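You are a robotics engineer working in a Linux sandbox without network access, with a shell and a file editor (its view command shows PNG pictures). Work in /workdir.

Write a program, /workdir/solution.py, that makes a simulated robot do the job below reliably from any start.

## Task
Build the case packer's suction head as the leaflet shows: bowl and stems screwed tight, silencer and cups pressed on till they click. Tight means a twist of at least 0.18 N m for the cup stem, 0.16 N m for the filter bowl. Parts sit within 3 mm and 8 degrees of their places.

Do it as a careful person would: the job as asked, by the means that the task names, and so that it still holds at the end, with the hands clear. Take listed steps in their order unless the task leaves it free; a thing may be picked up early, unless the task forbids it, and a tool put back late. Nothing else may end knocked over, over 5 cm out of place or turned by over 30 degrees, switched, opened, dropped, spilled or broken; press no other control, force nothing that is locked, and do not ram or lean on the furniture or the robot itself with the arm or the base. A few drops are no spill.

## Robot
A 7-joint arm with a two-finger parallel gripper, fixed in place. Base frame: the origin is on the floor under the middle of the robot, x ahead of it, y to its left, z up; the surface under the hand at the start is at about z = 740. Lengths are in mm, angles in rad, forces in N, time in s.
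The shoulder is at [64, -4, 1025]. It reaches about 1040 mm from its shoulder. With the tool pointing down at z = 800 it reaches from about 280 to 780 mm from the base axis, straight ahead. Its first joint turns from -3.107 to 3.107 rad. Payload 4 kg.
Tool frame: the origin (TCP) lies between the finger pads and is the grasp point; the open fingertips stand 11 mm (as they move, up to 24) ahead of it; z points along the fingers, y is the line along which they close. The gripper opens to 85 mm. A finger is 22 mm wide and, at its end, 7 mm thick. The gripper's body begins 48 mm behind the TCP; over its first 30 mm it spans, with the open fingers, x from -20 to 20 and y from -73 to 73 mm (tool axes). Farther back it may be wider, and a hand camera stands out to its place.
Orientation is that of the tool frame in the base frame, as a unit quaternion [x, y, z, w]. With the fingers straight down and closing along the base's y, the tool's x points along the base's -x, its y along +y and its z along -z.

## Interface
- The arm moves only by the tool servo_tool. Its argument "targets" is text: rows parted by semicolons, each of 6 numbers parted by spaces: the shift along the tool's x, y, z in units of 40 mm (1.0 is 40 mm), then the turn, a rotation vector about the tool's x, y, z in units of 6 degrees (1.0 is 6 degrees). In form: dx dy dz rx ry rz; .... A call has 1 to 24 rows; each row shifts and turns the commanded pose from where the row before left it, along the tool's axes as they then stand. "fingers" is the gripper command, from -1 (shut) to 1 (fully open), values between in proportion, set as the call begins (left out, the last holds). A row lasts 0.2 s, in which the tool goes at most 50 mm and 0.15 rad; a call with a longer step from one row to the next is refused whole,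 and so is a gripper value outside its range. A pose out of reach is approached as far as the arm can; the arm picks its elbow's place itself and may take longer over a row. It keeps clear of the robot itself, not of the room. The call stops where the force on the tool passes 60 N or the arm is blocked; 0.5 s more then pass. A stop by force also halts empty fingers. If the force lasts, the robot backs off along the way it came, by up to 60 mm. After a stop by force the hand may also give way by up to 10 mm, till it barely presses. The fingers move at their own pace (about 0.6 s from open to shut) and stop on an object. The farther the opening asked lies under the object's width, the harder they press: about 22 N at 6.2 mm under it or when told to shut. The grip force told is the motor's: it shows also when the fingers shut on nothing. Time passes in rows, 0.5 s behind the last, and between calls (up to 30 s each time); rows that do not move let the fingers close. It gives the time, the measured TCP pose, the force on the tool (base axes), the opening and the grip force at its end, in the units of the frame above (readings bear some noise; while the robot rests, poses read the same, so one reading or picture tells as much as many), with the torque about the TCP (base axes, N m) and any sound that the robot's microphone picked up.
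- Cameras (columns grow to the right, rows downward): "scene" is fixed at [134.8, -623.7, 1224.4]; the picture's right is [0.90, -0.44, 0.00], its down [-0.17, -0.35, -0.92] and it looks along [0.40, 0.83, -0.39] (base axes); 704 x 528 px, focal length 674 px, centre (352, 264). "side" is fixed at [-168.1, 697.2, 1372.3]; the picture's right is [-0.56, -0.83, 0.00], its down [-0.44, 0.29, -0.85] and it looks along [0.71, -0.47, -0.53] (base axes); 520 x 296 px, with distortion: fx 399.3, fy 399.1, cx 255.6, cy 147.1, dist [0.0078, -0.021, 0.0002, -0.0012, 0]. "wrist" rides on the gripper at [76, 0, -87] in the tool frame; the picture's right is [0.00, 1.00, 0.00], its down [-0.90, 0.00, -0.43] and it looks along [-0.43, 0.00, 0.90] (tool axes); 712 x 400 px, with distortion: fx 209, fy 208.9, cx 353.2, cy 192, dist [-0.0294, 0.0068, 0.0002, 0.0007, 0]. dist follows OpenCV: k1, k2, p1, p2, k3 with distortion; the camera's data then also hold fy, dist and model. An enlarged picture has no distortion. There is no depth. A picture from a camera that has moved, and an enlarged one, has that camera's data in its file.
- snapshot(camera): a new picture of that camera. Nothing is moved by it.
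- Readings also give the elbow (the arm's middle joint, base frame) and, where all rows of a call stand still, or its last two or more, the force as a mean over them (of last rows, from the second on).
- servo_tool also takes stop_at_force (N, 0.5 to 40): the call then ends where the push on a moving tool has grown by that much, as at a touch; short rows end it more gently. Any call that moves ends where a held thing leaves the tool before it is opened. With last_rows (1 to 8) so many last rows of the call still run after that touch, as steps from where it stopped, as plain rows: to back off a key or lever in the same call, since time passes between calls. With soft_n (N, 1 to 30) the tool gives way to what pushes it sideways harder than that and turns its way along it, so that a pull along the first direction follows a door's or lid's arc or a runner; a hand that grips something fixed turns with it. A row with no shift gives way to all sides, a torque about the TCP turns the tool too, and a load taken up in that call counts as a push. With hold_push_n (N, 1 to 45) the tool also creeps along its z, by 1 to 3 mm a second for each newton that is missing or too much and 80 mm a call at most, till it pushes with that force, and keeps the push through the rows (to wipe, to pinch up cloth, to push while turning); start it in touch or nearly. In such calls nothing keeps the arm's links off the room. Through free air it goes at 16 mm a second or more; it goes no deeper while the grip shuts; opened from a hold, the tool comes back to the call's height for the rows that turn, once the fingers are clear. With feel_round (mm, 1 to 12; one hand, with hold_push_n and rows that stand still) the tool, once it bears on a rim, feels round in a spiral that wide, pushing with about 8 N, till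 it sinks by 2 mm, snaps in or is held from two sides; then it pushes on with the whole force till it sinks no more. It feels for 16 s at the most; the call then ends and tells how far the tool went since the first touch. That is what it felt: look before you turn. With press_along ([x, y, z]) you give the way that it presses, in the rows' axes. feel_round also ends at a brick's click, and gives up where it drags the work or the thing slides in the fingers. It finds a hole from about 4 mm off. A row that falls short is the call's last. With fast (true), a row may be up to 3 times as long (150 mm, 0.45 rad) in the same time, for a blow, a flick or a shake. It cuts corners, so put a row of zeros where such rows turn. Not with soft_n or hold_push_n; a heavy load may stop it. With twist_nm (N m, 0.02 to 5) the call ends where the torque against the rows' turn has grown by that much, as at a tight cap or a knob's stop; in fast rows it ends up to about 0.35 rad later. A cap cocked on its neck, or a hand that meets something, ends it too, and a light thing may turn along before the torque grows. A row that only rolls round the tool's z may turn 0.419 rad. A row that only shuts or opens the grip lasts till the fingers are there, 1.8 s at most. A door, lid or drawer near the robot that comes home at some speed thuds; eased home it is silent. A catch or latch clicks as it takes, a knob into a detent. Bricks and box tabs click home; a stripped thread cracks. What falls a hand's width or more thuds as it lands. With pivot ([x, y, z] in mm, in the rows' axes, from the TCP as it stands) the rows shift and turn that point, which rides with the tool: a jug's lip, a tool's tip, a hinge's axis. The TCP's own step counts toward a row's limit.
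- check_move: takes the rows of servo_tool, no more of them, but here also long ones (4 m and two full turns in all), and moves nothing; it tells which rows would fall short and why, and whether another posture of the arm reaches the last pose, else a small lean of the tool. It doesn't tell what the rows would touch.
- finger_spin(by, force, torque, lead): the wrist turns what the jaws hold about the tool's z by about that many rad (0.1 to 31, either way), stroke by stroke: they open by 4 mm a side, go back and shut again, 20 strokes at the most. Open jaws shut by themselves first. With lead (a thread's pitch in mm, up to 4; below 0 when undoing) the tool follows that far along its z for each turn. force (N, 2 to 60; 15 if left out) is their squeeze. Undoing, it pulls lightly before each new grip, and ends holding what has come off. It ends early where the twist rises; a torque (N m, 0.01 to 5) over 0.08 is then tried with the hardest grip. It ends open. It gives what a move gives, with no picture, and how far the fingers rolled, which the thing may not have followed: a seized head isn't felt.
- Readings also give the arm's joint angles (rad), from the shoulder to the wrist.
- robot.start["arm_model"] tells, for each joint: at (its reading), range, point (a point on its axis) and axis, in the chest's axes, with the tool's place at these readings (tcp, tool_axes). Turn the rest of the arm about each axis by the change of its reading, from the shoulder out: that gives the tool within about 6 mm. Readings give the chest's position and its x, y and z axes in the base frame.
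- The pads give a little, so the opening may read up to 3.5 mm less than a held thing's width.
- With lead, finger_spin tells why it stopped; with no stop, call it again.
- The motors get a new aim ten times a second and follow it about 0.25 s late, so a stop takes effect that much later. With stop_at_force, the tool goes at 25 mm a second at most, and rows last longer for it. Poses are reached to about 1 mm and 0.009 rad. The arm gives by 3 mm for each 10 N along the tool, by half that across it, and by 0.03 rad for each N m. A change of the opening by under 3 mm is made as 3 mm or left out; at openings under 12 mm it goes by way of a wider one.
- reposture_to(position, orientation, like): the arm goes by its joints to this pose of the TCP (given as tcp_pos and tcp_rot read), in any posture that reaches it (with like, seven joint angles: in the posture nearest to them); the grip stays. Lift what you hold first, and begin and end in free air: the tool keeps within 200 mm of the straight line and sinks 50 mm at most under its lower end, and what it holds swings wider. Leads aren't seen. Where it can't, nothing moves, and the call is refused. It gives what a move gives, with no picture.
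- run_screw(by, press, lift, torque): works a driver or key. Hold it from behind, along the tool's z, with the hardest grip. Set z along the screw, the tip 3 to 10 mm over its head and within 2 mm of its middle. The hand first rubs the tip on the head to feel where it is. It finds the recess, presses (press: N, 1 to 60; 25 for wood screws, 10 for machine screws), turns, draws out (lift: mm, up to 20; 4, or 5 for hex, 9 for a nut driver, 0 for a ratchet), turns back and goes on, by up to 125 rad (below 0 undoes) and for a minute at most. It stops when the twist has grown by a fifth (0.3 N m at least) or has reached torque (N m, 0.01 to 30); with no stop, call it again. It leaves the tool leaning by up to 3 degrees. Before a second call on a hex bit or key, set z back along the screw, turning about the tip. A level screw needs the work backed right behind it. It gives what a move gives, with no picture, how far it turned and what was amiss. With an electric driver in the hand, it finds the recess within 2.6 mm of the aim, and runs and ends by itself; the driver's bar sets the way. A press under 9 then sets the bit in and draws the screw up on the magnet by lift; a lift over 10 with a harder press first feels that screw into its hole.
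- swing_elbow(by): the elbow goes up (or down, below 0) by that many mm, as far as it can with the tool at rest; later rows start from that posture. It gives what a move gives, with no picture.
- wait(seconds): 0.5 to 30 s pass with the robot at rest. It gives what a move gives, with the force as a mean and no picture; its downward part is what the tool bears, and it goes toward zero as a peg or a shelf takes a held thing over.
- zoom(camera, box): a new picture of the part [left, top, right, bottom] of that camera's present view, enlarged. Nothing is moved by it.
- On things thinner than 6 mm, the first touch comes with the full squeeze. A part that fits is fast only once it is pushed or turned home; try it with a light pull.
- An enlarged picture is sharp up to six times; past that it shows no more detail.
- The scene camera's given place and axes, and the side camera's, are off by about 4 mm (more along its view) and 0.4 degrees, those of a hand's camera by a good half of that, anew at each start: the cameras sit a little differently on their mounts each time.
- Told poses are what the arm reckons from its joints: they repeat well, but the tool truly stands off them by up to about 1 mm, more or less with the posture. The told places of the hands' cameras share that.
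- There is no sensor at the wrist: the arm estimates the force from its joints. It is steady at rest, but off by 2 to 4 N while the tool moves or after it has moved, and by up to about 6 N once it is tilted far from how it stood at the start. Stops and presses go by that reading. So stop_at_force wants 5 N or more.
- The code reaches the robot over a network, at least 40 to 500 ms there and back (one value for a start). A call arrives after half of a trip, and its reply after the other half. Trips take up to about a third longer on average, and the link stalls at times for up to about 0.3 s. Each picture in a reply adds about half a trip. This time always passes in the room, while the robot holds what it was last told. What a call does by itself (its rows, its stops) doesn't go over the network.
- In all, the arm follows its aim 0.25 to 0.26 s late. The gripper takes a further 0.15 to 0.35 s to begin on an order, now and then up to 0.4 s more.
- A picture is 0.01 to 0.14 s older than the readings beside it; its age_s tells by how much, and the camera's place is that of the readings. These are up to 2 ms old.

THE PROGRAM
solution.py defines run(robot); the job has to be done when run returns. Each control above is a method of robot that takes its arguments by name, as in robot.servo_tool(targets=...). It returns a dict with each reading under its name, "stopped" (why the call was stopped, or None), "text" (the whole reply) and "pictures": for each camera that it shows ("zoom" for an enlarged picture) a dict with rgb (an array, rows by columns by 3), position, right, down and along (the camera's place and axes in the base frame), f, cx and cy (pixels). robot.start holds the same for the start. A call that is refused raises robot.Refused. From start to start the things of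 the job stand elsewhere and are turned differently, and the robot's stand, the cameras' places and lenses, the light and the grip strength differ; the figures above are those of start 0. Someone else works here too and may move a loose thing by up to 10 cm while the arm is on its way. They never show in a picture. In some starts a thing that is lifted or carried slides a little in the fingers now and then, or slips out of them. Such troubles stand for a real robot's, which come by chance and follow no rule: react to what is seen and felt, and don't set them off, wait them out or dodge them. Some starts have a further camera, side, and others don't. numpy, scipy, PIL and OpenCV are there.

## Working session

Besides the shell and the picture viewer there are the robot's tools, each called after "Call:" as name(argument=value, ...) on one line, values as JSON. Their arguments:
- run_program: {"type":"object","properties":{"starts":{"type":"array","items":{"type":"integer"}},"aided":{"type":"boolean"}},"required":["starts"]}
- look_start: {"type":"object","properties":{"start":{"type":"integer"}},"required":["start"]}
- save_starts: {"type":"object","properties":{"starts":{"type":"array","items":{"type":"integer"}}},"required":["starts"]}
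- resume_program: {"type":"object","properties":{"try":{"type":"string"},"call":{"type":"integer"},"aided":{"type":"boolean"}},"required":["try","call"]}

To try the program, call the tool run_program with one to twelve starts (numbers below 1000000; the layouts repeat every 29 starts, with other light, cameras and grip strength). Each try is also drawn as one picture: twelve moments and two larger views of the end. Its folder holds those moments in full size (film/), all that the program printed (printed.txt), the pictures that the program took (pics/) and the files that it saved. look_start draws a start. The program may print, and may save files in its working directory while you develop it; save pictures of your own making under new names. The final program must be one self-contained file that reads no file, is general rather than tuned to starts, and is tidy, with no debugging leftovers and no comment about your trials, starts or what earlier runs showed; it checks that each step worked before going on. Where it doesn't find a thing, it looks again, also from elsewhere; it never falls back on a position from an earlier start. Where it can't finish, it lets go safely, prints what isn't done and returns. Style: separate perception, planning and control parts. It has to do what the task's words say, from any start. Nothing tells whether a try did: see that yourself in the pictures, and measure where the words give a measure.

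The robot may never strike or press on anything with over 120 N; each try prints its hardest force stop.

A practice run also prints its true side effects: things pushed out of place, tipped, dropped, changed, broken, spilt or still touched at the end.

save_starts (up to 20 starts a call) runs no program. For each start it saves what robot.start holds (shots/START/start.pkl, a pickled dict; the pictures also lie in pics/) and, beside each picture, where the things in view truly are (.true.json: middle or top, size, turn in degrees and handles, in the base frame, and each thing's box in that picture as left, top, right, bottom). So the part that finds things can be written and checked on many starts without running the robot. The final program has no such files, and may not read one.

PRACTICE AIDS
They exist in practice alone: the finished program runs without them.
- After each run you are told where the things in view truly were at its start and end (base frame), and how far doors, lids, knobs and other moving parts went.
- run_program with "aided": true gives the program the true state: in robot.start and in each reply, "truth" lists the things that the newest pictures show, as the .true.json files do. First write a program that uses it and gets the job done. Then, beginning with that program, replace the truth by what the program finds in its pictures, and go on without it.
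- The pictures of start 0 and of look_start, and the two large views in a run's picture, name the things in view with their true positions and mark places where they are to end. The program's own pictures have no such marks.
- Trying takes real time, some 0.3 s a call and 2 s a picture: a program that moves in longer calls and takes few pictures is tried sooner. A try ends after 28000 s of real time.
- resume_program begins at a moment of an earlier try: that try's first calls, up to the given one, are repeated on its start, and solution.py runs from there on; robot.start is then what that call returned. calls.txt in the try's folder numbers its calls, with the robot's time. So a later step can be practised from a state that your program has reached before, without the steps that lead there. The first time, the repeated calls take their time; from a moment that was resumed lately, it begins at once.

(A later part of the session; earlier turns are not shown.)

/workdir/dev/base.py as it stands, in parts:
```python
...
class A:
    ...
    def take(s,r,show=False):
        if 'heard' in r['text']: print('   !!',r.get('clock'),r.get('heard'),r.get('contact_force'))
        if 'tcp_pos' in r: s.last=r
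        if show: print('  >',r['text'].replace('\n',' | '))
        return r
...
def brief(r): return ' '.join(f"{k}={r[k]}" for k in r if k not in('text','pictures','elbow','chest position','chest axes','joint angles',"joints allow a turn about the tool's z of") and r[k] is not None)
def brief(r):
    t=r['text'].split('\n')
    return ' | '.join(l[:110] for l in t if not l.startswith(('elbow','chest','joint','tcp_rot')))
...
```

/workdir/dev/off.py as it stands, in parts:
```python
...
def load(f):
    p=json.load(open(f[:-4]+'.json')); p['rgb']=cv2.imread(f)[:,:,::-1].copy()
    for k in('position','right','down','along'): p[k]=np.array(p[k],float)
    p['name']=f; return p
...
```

Call:
resume_program(try="runs/007_start0", call=127)

```text
start 0: the program ran to its end; ended at 324 s after 79 calls; force stops 0; side effects: none; picture: runs/010_start0/film.png
truly, at the start (base frame, mm): spacer ring middle [504.0, 530.0, 744.0], turned 94.0 degrees; dust strainer middle [684.0, -193.0, 749.0], turned 37.0 degrees; spacer ring middle [644.0, 424.0, 744.0], turned -30.0 degrees; dust strainer middle [495.0, 246.0, 749.0], turned 87.0 degrees; spacer ring middle [485.0, 349.0, 744.0], turned 152.0 degrees; dust strainer middle [611.0, -22.0, 749.0], turned 66.0 degrees; spacer ring middle [512.0, 106.0, 744.0], turned 154.0 degrees; filter element middle [416.0, 195.0, 758.0], turned 39.0 degrees; cup stem middle [704.0, 335.0, 752.0], turned 56.0 degrees; suction cup middle [375.0, -112.0, 759.0], turned 160.0 degrees; cup stem middle [644.0, 561.0, 752.0], turned 69.0 degrees; suction cup middle [680.0, -5.0, 759.0], turned 104.0 degrees; cup stem middle [385.0, 266.0, 752.0], turned 145.0 degrees; suction cup middle [454.0, 76.0, 759.0],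 turned 177.0 degrees; cup stem middle [407.0, 518.0, 752.0], turned 166.0 degrees; suction cup middle [739.0, -75.0, 759.0], turned -21.0 degrees
truly, at the end (base frame, mm): spacer ring middle [504.0, 530.0, 744.0], turned 94.0 degrees; dust strainer middle [684.0, -193.0, 749.0], turned 37.0 degrees; spacer ring middle [644.0, 424.0, 744.0], turned -30.0 degrees; dust strainer middle [551.0, 288.0, 847.0], turned 85.0 degrees; spacer ring middle [552.0, 288.0, 792.0], turned 151.0 degrees; dust strainer middle [611.0, -22.0, 749.0], turned 66.0 degrees; spacer ring middle [512.0, 106.0, 744.0], turned 154.0 degrees; dust strainer middle [687.0, 149.0, 749.0], turned -135.0 degrees; filter element middle [416.0, 195.0, 758.0], turned 39.0 degrees; cup stem middle [704.0, 335.0, 752.0], turned 56.0 degrees; suction cup middle [375.0, -112.0, 759.0], turned 160.0 degrees; cup stem middle [644.0, 561.0, 752.0], turned 69.0 degrees; suction cup middle [680.0, -5.0, 759.0], turned 104.0 degrees; cup stem middle [552.0, 288.0, 821.0], turned 130.0 degrees; suction cup middle [552.0, 288.0, 852.0], turned -179.0 degrees; cup stem middle [407.0, 518.0, 752.0], turned 166.0 degrees
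.01] | w: 37.5 | g: 5.5
on 234.6 | [551.0, 289.5, 866.5] | F: [-0.5, -1.5, 5.2] | T: [0.06, 0.03, 0.03] | w: 37.5 | g: 5.3
on 236.3 | [551.1, 289.5, 861.9] | F: [0.1, -1.5, 3.5] | T: [0.15, 0.19, -0.01] | w: 37.2 | g: 4.4
on 237.6 | [551.1, 289.6, 858.8] | F: [0.7, -1.2, 2.7] | T: [0.09, 0.18, 0.01] | w: 37.2 | g: 4.1
on 238.7 | [550.7, 289.3, 855.3] | F: [0.3, -0.6, 0.8] | T: [0.12, 0.0, 0.0] | w: 37.2 | g: 3.8 | stopped in row 3: the held thing left the tool; the commanded pose is 
press down 248.3 | [551.0, 289.6, 896.7] | F: [-1.0, -0.2, 1.0] | T: [-0.03, 0.05, -0.09] | w: 26.0 | g: 0.0 | stopped in row 18: the force on the tool changed by as much as was ask
hold 5 250.9 | [551.3, 289.7, 896.6] | F: [-1.6, -0.7, 4.7] | T: [-0.06, 0.07, -0.09] | w: 26.0 | g: 0.5
   !! 253.6 snap [-1.9, -1.1, 10.0]
hold 10 253.6 | [551.4, 289.8, 895.6] | F: [-1.9, -1.1, 10.0] | T: [-0.01, 0.05, 0.01] | w: 26.5 | g: 0.1 | heard: snap
hold 15 256.2 | [551.2, 289.8, 895.5] | F: [-2.1, -0.7, 15.2] | T: [-0.05, 0.11, -0.01] | w: 26.5 | g: 0.1
hold 20 258.9 | [551.4, 290.1, 895.5] | F: [-1.8, 0.9, 19.6] | T: [-0.1, 0.14, 0.07] | w: 26.8 | g: 1.6
hold 30 261.5 | [551.4, 289.7, 895.5] | F: [-0.3, 0.3, 29.5] | T: [-0.05, 0.11, 0.13] | w: 26.5 | g: 3.1
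silencer grip 276.0 | [607.9, -159.4, 766.4] | F: [-2.9, 2.6, 4.8] | T: [0.04, -0.36, 0.26] | w: 18.0 | g: 21.7
[0.18825009 0.05457995 9.23375492] [-0.344, 0.915, 0.23, 2.29, 0.115, -0.963, -0.218]
stand down 286.0 | [548.7, -273.5, 772.6] | F: [-0.5, 1.1, 0.4] | T: [-0.25, -0.21, -0.3] | w: 18.0 | g: 21.4 | stopped in row 8: the force on the tool changed by as much as was aske
silencer grip 297.9 | [560.3, -280.3, 778.4] | F: [-1.6, 0.2, -0.8] | T: [-0.15, -0.19, 0.07] | w: 18.0 | g: 21.8
sil down 307.3 | [594.9, 165.9, 843.9] | F: [-0.6, -0.9, 1.2] | T: [0.08, 0.13, 0.09] | w: 18.0 | g: 21.9 | stopped in row 8: the force on the tool changed by as much as was aske
hold 5 310.0 | [595.2, 166.0, 843.8] | F: [-1.0, -0.7, 4.8] | T: [0.09, 0.15, 0.1] | w: 18.0 | g: 22.2
hold 10 312.6 | [595.2, 165.9, 843.7] | F: [-2.1, -0.5, 9.6] | T: [0.09, 0.21, 0.1] | w: 18.0 | g: 21.8
hold 15 315.2 | [595.3, 166.1, 843.3] | F: [-0.4, -1.1, 14.5] | T: [0.14, 0.18, 0.09] | w: 18.0 | g: 21.9
hold 20 317.9 | [594.0, 166.0, 831.0] | F: [-5.1, -1.0, 19.4] | T: [-0.06, -0.07, -0.07] | w: 18.0 | g: 21.8
   !! 320.5 snap [-1.9, -1.3, 25.2]
hold 25 320.5 | [593.0, 165.4, 830.7] | F: [-1.9, -1.3, 25.2] | T: [0.02, 0.09, 0.03] | w: 18.0 | g: 22.0 | heard: snap
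```

```bash
cd /workdir; d=$(ls -d runs/* | tail -1); cat $d/printed.txt | cut -c1-150 | head -28
```

```text
207.7 | [550.8, 289.5, 896.3] | F: [-5.1, -1.3, 18.9] | T: [-0.4, 0.2, 0.31] | w: 28.8 | g: 3.7
208.8 | [550.9, 289.4, 896.3] | F: [-5.1, -1.0, 18.9] | T: [-0.43, 0.18, 0.32] | w: 28.8 | g: 3.9
grip 216.2 | [550.5, 289.1, 859.9] | F: [-0.7, 0.9, -0.2] | T: [-0.14, -0.15, -0.13] | w: 37.2 | g: 21.8
pull 217.4 | [550.4, 289.1, 860.0] | F: [0.5, 2.1, -4.9] | T: [-0.32, -0.12, -0.14] | w: 37.2 | g: 21.5
   !! 218.7 pop [0.0, 0.7, -2.2]
pull 218.7 | [550.5, 289.1, 864.1] | F: [0.0, 0.7, -2.2] | T: [0.06, 0.03, -0.12] | w: 37.2 | g: 22.3 | heard: pop
pull 219.9 | [550.2, 289.1, 866.2] | F: [1.0, -0.3, -1.7] | T: [0.18, 0.1, -0.15] | w: 37.2 | g: 22.0
pull 221.2 | [550.3, 289.3, 868.0] | F: [0.3, 0.6, -1.0] | T: [0.05, -0.05, -0.07] | w: 37.2 | g: 22.2
pull 222.4 | [550.3, 289.1, 870.0] | F: [-0.8, 0.1, -1.6] | T: [0.13, -0.23, -0.13] | w: 37.2 | g: 22.0
224.8 | [551.1, 288.9, 880.0] | F: [-0.3, -0.3, -1.1] | T: [0.06, -0.14, 0.11] | w: 38.0 | g: 5.3
on 227.1 | [551.0, 288.9, 879.9] | F: [0.5, -0.7, 2.0] | T: [-0.09, -0.04, 0.19] | w: 38.0 | g: 6.0
on 228.3 | [551.3, 289.3, 879.0] | F: [-0.6, -0.9, 7.0] | T: [-0.1, -0.07, 0.2] | w: 38.0 | g: 6.1
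on 229.6 | [550.9, 289.6, 875.9] | F: [-0.3, -2.1, 5.2] | T: [0.18, -0.06, 0.21] | w: 37.5 | g: 5.8
on 230.8 | [551.2, 289.6, 872.2] | F: [-0.8, -1.0, 4.6] | T: [0.13, -0.14, 0.02] | w: 37.5 | g: 5.3
on 232.0 | [551.3, 289.6, 872.0] | F: [-1.0, -1.4, 6.6] | T: [0.1, -0.11, 0.03] | w: 37.5 | g: 5.7
on 233.3 | [550.6, 289.5, 866.9] | F: [-0.6, -0.4, 2.6] | T: [-0.02, 0.01, 0.01] | w: 37.5 | g: 5.5
on 234.6 | [551.0, 289.5, 866.5] | F: [-0.5, -1.5, 5.2] | T: [0.06, 0.03, 0.03] | w: 37.5 | g: 5.3
on 236.3 | [551.1, 289.5, 861.9] | F: [0.1, -1.5, 3.5] | T: [0.15, 0.19, -0.01] | w: 37.2 | g: 4.4
on 237.6 | [551.1, 289.6, 858.8] | F: [0.7, -1.2, 2.7] | T: [0.09, 0.18, 0.01] | w: 37.2 | g: 4.1
on 238.7 | [550.7, 289.3, 855.3] | F: [0.3, -0.6, 0.8] | T: [0.12, 0.0, 0.0] | w: 37.2 | g: 3.8 | stopped in row 3: the held thing left the tool; the 
press down 248.3 | [551.0, 289.6, 896.7] | F: [-1.0, -0.2, 1.0] | T: [-0.03, 0.05, -0.09] | w: 26.0 | g: 0.0 | stopped in row 18: the force on the too
hold 5 250.9 | [551.3, 289.7, 896.6] | F: [-1.6, -0.7, 4.7] | T: [-0.06, 0.07, -0.09] | w: 26.0 | g: 0.5
   !! 253.6 snap [-1.9, -1.1, 10.0]
hold 10 253.6 | [551.4, 289.8, 895.6] | F: [-1.9, -1.1, 10.0] | T: [-0.01, 0.05, 0.01] | w: 26.5 | g: 0.1 | heard: snap
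hold 15 256.2 | [551.2, 289.8, 895.5] | F: [-2.1, -0.7, 15.2] | T: [-0.05, 0.11, -0.01] | w: 26.5 | g: 0.1
hold 20 258.9 | [551.4, 290.1, 895.5] | F: [-1.8, 0.9, 19.6] | T: [-0.1, 0.14, 0.07] | w: 26.8 | g: 1.6
hold 30 261.5 | [551.4, 289.7, 895.5] | F: [-0.3, 0.3, 29.5] | T: [-0.05, 0.11, 0.13] | w: 26.5 | g: 3.1
silencer grip 276.0 | [607.9, -159.4, 766.4] | F: [-2.9, 2.6, 4.8] | T: [0.04, -0.36, 0.26] | w: 18.0 | g: 21.7
```

```bash
cd /workdir
grep -n finger_spin runs/005_start0/calls.txt
cat > dev/e9.py <<'E'
def run(robot):
    a=A(robot); print(brief(robot.start),robot.start['tcp_rot'])
    for t in (0.3,0.4,0.5,0.65,0.8,1.1,1.5):
        r=a.take(robot.finger_spin(by=1.5,force=20,torque=t,lead=1.5)); print(t,brief(r))
        if 'heard' in r: break
E
cat dev/base.py dev/e9.py > solution.py
```

```text
57:57 120.3 s finger_spin
59:59 162.6 s finger_spin
```

Call:
resume_program(try="runs/007_start0", call=78)

```text
start 0: the program ran to its end; ended at 251 s after 7 calls; force stops 0; side effects: none; picture: runs/011_start0/film.png
truly, at the start (base frame, mm): spacer ring middle [504.0, 530.0, 744.0], turned 94.0 degrees; dust strainer middle [684.0, -193.0, 749.0], turned 37.0 degrees; spacer ring middle [644.0, 424.0, 744.0], turned -30.0 degrees; dust strainer middle [495.0, 246.0, 749.0], turned 87.0 degrees; spacer ring middle [485.0, 349.0, 744.0], turned 152.0 degrees; dust strainer middle [611.0, -22.0, 749.0], turned 66.0 degrees; spacer ring middle [512.0, 106.0, 744.0], turned 154.0 degrees; filter element middle [416.0, 195.0, 758.0], turned 39.0 degrees; cup stem middle [704.0, 335.0, 752.0], turned 56.0 degrees; suction cup middle [375.0, -112.0, 759.0], turned 160.0 degrees; cup stem middle [644.0, 561.0, 752.0], turned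 69.0 degrees; suction cup middle [680.0, -5.0, 759.0], turned 104.0 degrees; cup stem middle [385.0, 266.0, 752.0], turned 145.0 degrees; suction cup middle [454.0, 76.0, 759.0], turned 177.0 degrees; cup stem middle [407.0, 518.0, 752.0], turned 166.0 degrees; suction cup middle [739.0, -75.0, 759.0], turned -21.0 degrees
truly, at the end (base frame, mm): spacer ring middle [504.0, 530.0, 744.0], turned 94.0 degrees; dust strainer middle [684.0, -193.0, 749.0], turned 37.0 degrees; spacer ring middle [644.0, 424.0, 744.0], turned -30.0 degrees; dust strainer middle [495.0, 246.0, 749.0], turned 87.0 degrees; spacer ring middle [552.0, 288.0, 792.0], turned 150.0 degrees; dust strainer middle [611.0, -22.0, 749.0], turned 66.0 degrees; spacer ring middle [512.0, 106.0, 744.0], turned 154.0 degrees; filter element middle [416.0, 195.0, 758.0], turned 39.0 degrees; cup stem middle [704.0, 335.0, 752.0], turned 56.0 degrees; suction cup middle [375.0, -112.0, 759.0], turned 160.0 degrees; cup stem middle [644.0, 561.0, 752.0], turned 69.0 degrees; suction cup middle [680.0, -5.0, 759.0], turned 104.0 degrees; cup stem middle [552.0, 288.0, 821.0], turned 128.0 degrees; suction cup middle [454.0, 76.0, 759.0], turned 177.0 degrees; cup stem middle [407.0, 518.0, 752.0], turned 166.0 degrees; suction cup middle [739.0, -75.0, 759.0], turned -21.0 degrees
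147.9 | [552.1, 289.3, 824.2] | F: [0.5, 0.2, -0.7] | T: [-0.06, 0.19, 0.03] | w: 37.5 | g: 0.1 | fingers rolled: 0.75 | strokes: 2 | stopped: the twist at the wrist rose to the torque asked for [0.894, 0.448, -0.001, 0.002]
0.3 156.2 | [551.8, 288.9, 823.8] | F: [-1.0, 0.0, -1.1] | T: [0.1, -0.01, -0.22] | w: 38.5 | g: 0.1 | fingers rolled: 1.501 | strokes: 2
0.4 164.3 | [551.3, 288.8, 824.1] | F: [0.7, -0.6, -0.9] | T: [-0.29, 0.07, 0.03] | w: 39.5 | g: 0.1 | fingers rolled: 1.501 | strokes: 2
0.5 179.5 | [551.7, 288.9, 824.0] | F: [-0.6, 0.8, -0.8] | T: [-0.05, -0.19, -0.05] | w: 38.5 | g: 0.1 | fingers rolled: 1.501 | strokes: 2
0.65 201.5 | [551.3, 288.4, 824.2] | F: [-0.5, 0.6, -1.4] | T: [-0.15, -0.14, 0.04] | w: 39.2 | g: 0.0 | fingers rolled: 1.501 | strokes: 2
0.8 215.7 | [551.4, 288.7, 824.1] | F: [-0.4, 0.3, 0.1] | T: [-0.13, 0.0, -0.1] | w: 39.2 | g: 0.1 | fingers rolled: 1.501 | strokes: 2
1.1 237.1 | [551.5, 288.9, 823.7] | F: [0.0, 0.1, -1.1] | T: [-0.08, 0.17, -0.03] | w: 39.2 | g: 0.0 | fingers rolled: 1.501 | strokes: 2
1.5 251.2 | [551.7, 289.2, 824.4] | F: [0.0, 0.6, -0.7] | T: [-0.25, 0.16, -0.04] | w: 39.5 | g: 0.0 | fingers rolled: 1.501 | strokes: 2
```

```bash
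cd /workdir; d=$(ls -d runs/* | tail -1); cat $d/printed.txt | cut -c1-220 | head -2
```

```text
147.9 | [552.1, 289.3, 824.2] | F: [0.5, 0.2, -0.7] | T: [-0.06, 0.19, 0.03] | w: 37.5 | g: 0.1 | fingers rolled: 0.75 | strokes: 2 | stopped: the twist at the wrist rose to the torque asked for [0.894, 0.448, -0.001, 0.
0.3 156.2 | [551.8, 288.9, 823.8] | F: [-1.0, 0.0, -1.1] | T: [0.1, -0.01, -0.22] | w: 38.5 | g: 0.1 | fingers rolled: 1.501 | strokes: 2
```

```bash
cd /workdir; ls; cat dev/base.py
```

```text
dev
pics
runs
shots
solution.py
start0
import numpy as np, cv2, time, pickle
from scipy.spatial.transform import Rotation as Rot
def rv(v): return Rot.from_rotvec(v).as_matrix()
DOWN=np.diag([-1.,1,-1])
def tool(yaw=0,tilt=0):
    return rv([0,0,yaw])@rv([0,-tilt,0])@DOWN
class A:
    def __init__(s,robot):
        s.r=robot; s.last=robot.start; s.log=[]
    def take(s,r,show=False):
        if 'heard' in r['text']: print('   !!',r.get('clock'),r.get('heard'),r.get('contact_force'))
        if 'tcp_pos' in r: s.last=r
        if show: print('  >',r['text'].replace('\n',' | '))
        return r
    @property
    def p(s): return np.array(s.last['tcp_pos'],float)
    @property
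    def R(s): return Rot.from_quat(s.last['tcp_rot']).as_matrix()
    def rows(s,p,R,step=45,astep=0.14,p0=None,R0=None):
        p0=s.p if p0 is None else p0; R0=s.R if R0 is None else R0
        w=Rot.from_matrix(R0.T@R).as_rotvec(); d=np.asarray(p)-p0
        n=max(1,int(np.ceil(max(np.linalg.norm(d)/step,np.linalg.norm(w)/astep))))
        return [np.r_[(R0@rv(w*i/n)).T@d/n/40,w/n/np.radians(6)] for i in range(n)]
    def servo(s,rows,show=False,**k):
        t=time.time()
        r=s.r.servo_tool(targets='; '.join(' '.join('%.5f'%x for x in r) for r in rows),**k)
        return s.take(r,show)
    def go(s,p,R=None,step=45,show=False,**k):
        R=s.R if R is None else R
        rows=s.rows(p,R,step)
        for i in range(0,len(rows),24): r=s.servo(rows[i:i+24],show,**k)
        return r
    def grip(s,w,show=False): return s.servo([np.zeros(6)],show,fingers=float(np.clip(w/42.5-1,-1,1)))
    def snap(s,c='wrist'):
        r=s.r.snapshot(camera=c); s.pic=r['pictures'][c]; return s.pic
    def zoomat(s,c,pic,P,half):
        u,v=proj(pic,P); H,W=pic['rgb'].shape[:2]
        hx=half; hy=half*H/W
        u=np.clip(u,hx,W-hx); v=np.clip(v,hy,H-hy)
        r=s.r.zoom(camera=c,box=[int(u-hx),int(v-hy),int(u+hx),int(v+hy)])
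        return r['pictures']['zoom']
def proj(pic,P):
    d=np.asarray(P,float)-pic['position']
    x=d@np.array(pic['right'])/(d@np.array(pic['along'])); y=d@np.array(pic['down'])/(d@np.array(pic['along']))
    if 'dist' in pic:
        k1,k2,p1,p2,k3=pic['dist']; r2=x*x+y*y; g=1+k1*r2+k2*r2*r2+k3*r2**3
        x,y=x*g+2*p1*x*y+p2*(r2+2*x*x),y*g+p1*(r2+2*y*y)+2*p2*x*y
    return np.stack([pic['f']*x+pic['cx'],pic.get('fy',pic['f'])*y+pic['cy']],-1)
def back(pic,uv,z):
    uv=np.atleast_2d(np.asarray(uv,float))
    K=np.array([[pic['f'],0,pic['cx']],[0,pic.get('fy',pic['f']),pic['cy']],[0,0,1]])
    n=cv2.undistortPoints(uv[:,None],K,np.array(pic.get('dist',[0]*5),float))[:,0]
    d=n[:,:1]*np.array(pic['right'])+n[:,1:]*np.array(pic['down'])+np.array(pic['along'])
    return np.squeeze(np.array(pic['position'])+d*((z-pic['position'][2])/d[:,2:]))
def Ry(a): return rv([0,a,0])
def Rz(a): return rv([0,0,a])
def ik(p,R,near=None):
    W=np.array(p,float)-309.5*R[:,2]-[60,0,1024.6]; d=np.linalg.norm(W); L1,L2=420.8,314.4
    if d>L1+L2: return None
    q1=np.arctan2(W[1],W[0]); q4=np.arccos((d*d-L1*L1-L2*L2)/(2*L1*L2))
    q2=np.arctan2(np.hypot(W[0],W[1]),W[2])-np.arctan2(L2*np.sin(q4),L1+L2*np.cos(q4))
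    M=(Rz(q1)@Ry(q2+q4)).T@R@Rz(np.pi)
    a=np.arctan2(M[1,2],M[0,2]); b=np.arccos(np.clip(M[2,2],-1,1)); c=np.arctan2(M[2,1],-M[2,0])
    wrap=lambda x:(x+np.pi)%(2*np.pi)-np.pi
    S=[np.array([q1,q2,0,q4,-a,b,-c]),np.array([q1,q2,0,q4,wrap(-a+np.pi),-b,wrap(-c+np.pi)])]
    return min(S,key=lambda q:abs(q[4]))
def rep(a,p,R,show=False):
    q=ik(p,R); t=time.time(); c=a.last['clock']
    r=a.take(a.r.reposture_to(position=[float(x) for x in p],orientation=Rot.from_matrix(R).as_quat().tolist(),like=np.clip(q,-3.05,3.05).tolist()))
    if show: print('rep',np.round(q,2),r['joint angles'],np.round(a.p-p,1),np.round(Rot.from_matrix(a.R@R.T).as_rotvec(),4),'t',round(r['clock']-c,1),round(time.time()-t,1),r['stopped'])
    return r
def zoom(a,box,name=None,cam='wrist'):
    pic=a.take(a.r.zoom(camera=cam,box=box))['pictures']['zoom']
    a.log.append((name,dict(pic),a.p,a.R,a.last['grip_width'],a.last['joint angles'])); return pic
def snap(a,name=None,cam='wrist'):
    pic=a.snap(cam); a.log.append((name,dict(pic),a.p,a.R,a.last['grip_width'],a.last['joint angles'])); return pic
def dump(a): pickle.dump(a.log,open('log.pkl','wb'))
def brief(r): return ' '.join(f"{k}={r[k]}" for k in r if k not in('text','pictures','elbow','chest position','chest axes','joint angles',"joints allow a turn about the tool's z of") and r[k] is not None)
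def brief(r):
    t=r['text'].split('\n')
    return ' | '.join(l[:110] for l in t if not l.startswith(('elbow','chest','joint','tcp_rot')))
def down(a,dist,f=6,step=1.5,tag=''):
    n=int(np.ceil(dist/step)); d=a.R.T@[0,0,-dist/n/40]
    r=a.servo([np.r_[d,0,0,0]]*n,stop_at_force=f); print(tag,'down',brief(r)); return r
def go2(a,p,R):
    a.go(p,R)
    if np.linalg.norm(a.p-p)>.35: a.go(p,R)
def inhand(a,name): return zoom(a,[265,150,441,249],name)
def brief(r):
    t=r['text'].split('\n')
    s=' | '.join(l[:70] for l in t if not l.startswith(('elbow','chest','joint','tcp_rot','mean')))
    for x,y in (('contact_force','F'),('wrist_torque','T'),('tcp_pos: ',''),('grip_width','w'),('grasp_force','g'),('clock: ','')): s=s.replace(x,y)
    return s
```

View /workdir/start0/pics/000_scene.png

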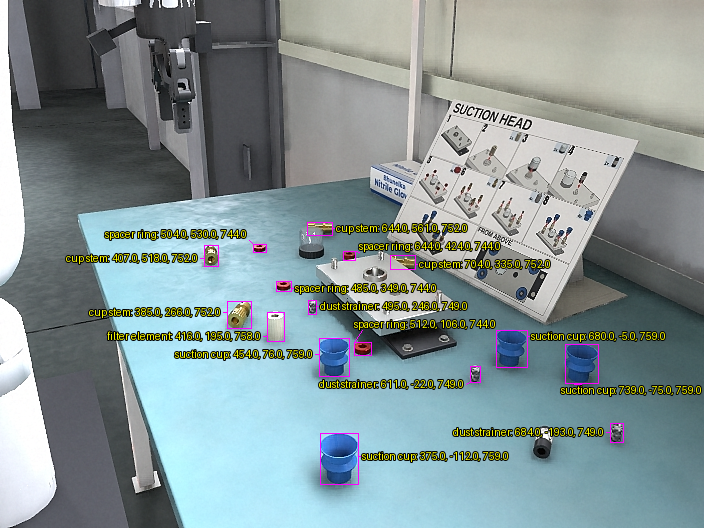

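```bash
cd /workdir; ls shots shots/1 shots/1/pics; cat dev/mont.py; cat dev/off.py; python3 dev/mont.py /tmp/m1.png 3 1950 shots/{1,2,3,4,5,6,7,8,9}/pics/000_scene.png; ls runs; nproc; free -g
```

```text
shots:
0
1
10
11
12
13
14
15
16
17
18
19
2
3
4
5
6
7
8
9

shots/1:
pics
start.pkl

shots/1/pics:
000_scene.json
000_scene.png
000_scene.true.json
000_side.json
000_side.png
000_side.true.json
000_wrist.json
000_wrist.png
000_wrist.true.json
import sys,cv2,numpy as np
# usage: mont.py out cols width files...
out,cols,w=sys.argv[1],int(sys.argv[2]),int(sys.argv[3])
ims=[]
for f in sys.argv[4:]:
    i=cv2.imread(f); i=cv2.resize(i,(w,int(i.shape[0]*w/i.shape[1])),interpolation=cv2.INTER_AREA)
    cv2.putText(i,f.split('/')[-1][:-4],(3,14),0,.5,(0,255,255),1); ims.append(i)
h=max(i.shape[0] for i in ims)
ims=[np.pad(i,((0,h-i.shape[0]),(0,0),(0,0))) for i in ims]
while len(ims)%cols: ims.append(np.zeros_like(ims[0]))
cv2.imwrite(out,np.vstack([np.hstack(ims[i:i+cols]) for i in range(0,len(ims),cols)]))
import json,glob,cv2,numpy as np,pickle
from scipy.spatial.transform import Rotation as Rot
from scipy.optimize import least_squares
from scipy.ndimage import map_coordinates
from base import *
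np.set_printoptions(precision=2,suppress=True,linewidth=170)
def load(f):
    p=json.load(open(f[:-4]+'.json')); p['rgb']=cv2.imread(f)[:,:,::-1].copy()
    for k in('position','right','down','along'): p[k]=np.array(p[k],float)
    p['name']=f; return p
def tri(obs):
    A=np.zeros((3,3)); b=np.zeros(3)
    for p,uv in obs:
        d=back(p,uv,700)-p['position']; d/=np.linalg.norm(d); M=np.eye(3)-np.outer(d,d); A+=M; b+=M@p['position']
    return np.linalg.solve(A,b)
def edges(img,uv,n,reach):
    s=np.arange(-reach-1,reach+1.01,.5)
    P=uv[:,None]+s[None,:,None]*n[:,None]
    t=np.stack([-n[:,1],n[:,0]],1)[:,None]
    prof=sum(cv2.remap(img,(P+k*t)[...,0].astype('f4'),(P+k*t)[...,1].astype('f4'),cv2.INTER_LINEAR,borderMode=cv2.BORDER_REPLICATE) for k in(-1,0,1))/3
    g=np.linalg.norm(prof[:,2:]-prof[:,:-2],axis=2); s=s[1:-1]
    i=np.argmax((g*np.exp(-.5*(s/reach)**2))[:,1:-1],1)+1; k=np.arange(len(i))
    a,b,c=g[k,i-1],g[k,i],g[k,i+1]
    off=s[i]+.5*np.clip(.5*(a-c)/np.minimum(a-2*b+c,-1e-6),-1,1)
    return off,b
002_start0
003_start0
004_start0
005_start0
006_start0
007_start0
008_start0
009_start0
010_start0
011_start0
2
               total        used        free      shared  buff/cache   available
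Mem:               3           0           3           0           0           3
Swap:              0           0           0
```

View /tmp/m1.png

```text
read_image /tmp/m1.png failed: ret.returncode=1, ret.stderr=b'convert: the picture is 5850x4386 pixels; each side may be at most 4096\n'
```

```bash
cd /workdir; python3 dev/mont.py /tmp/m1.png 3 650 shots/{1,2,3,4,5,6,7,8,9}/pics/000_scene.png; python3 -c "
import pickle
s=pickle.load(open('shots/1/start.pkl','rb'))
print(s.keys()); print(s['text']); print(s['arm_model']); print({k:(v if k!='rgb' else v.shape) for k,v in s['pictures']['wrist'].items()})"
```

```text
dict_keys(['stopped', 'text', 'clock', 'tcp_pos', 'tcp_rot', 'contact_force', 'wrist_torque', 'grip_width', 'grasp_force', 'joint angles', 'elbow', 'chest position', 'chest axes', 'pictures', 'arm_model'])
clock: 0.0
tcp_pos: [384.8, -286.7, 1043.2]
tcp_rot: [0.0, 1.0, 0.0, 0.0]
contact_force: [0.0, 0.0, 0.0]
wrist_torque: [0.0, 0.0, 0.0]
grip_width: 85.2
grasp_force: 0.0
joint angles: [-0.609, 0.305, 0.162, 1.503, -0.049, 1.337, -2.367]
elbow: [162.1, -77.0, 1426.1]
chest position: [0.1, 0.1, 1024.8]
chest axes: [[1.0, -0.0002, 0.0], [0.0002, 1.0, 0.0], [0.0, 0.0, 1.0]]
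{'at': [-0.60825, 0.30596, 0.16162, 1.50238, -0.04939, 1.3371, -2.36736], 'range': [[-3.05433, 3.05433], [-2.19911, 2.19911], [-3.05433, 3.05433], [0.03491, 2.53073], [-3.05433, 3.05433], [-2.04204, 2.04204], [-3.05433, 3.05433]], 'point': [[60.0, 0.0, -128.4], [56.9, -4.4, 0.0], [105.3, -45.8, 200.6], [161.7, -77.4, 400.9], [311.1, -214.6, 352.4], [384.9, -286.5, 327.9], [385.0, -286.4, 160.4]], 'axis': [[0.0, 0.0, 1.0], [0.5714, 0.8206, 0.0], [-0.2471, 0.1721, -0.9536], [0.6899, 0.7223, -0.0484], [-0.6957, 0.68, 0.2313], [0.6989, 0.7152, -0.0004], [0.0001, 0.0005, 1.0]], 'slides': [False, False, False, False, False, False, False], 'tcp': [385.0, -286.5, 18.4], 'tool_axes': [[-1.0, -0.0003, 0.0001], [-0.0003, 1.0, -0.0005], [-0.0001, -0.0005, -1.0]]}
{'position': array([ 309.8, -285.5, 1129. ]), 'right': array([-4.e-04,  1.e+00, -5.e-04]), 'down': array([9.023e-01, 5.000e-04, 4.311e-01]), 'along': array([ 4.311e-01, -3.000e-04, -9.023e-01]), 'f': 209.0, 'cx': 353.2, 'cy': 192.0, 'fy': 208.9, 'dist': array([-0.0294,  0.0068,  0.0002,  0.0007,  0.    ]), 'model': 'radial', 'age_s': 0.054, 'rgb': (400, 712, 3)}
```

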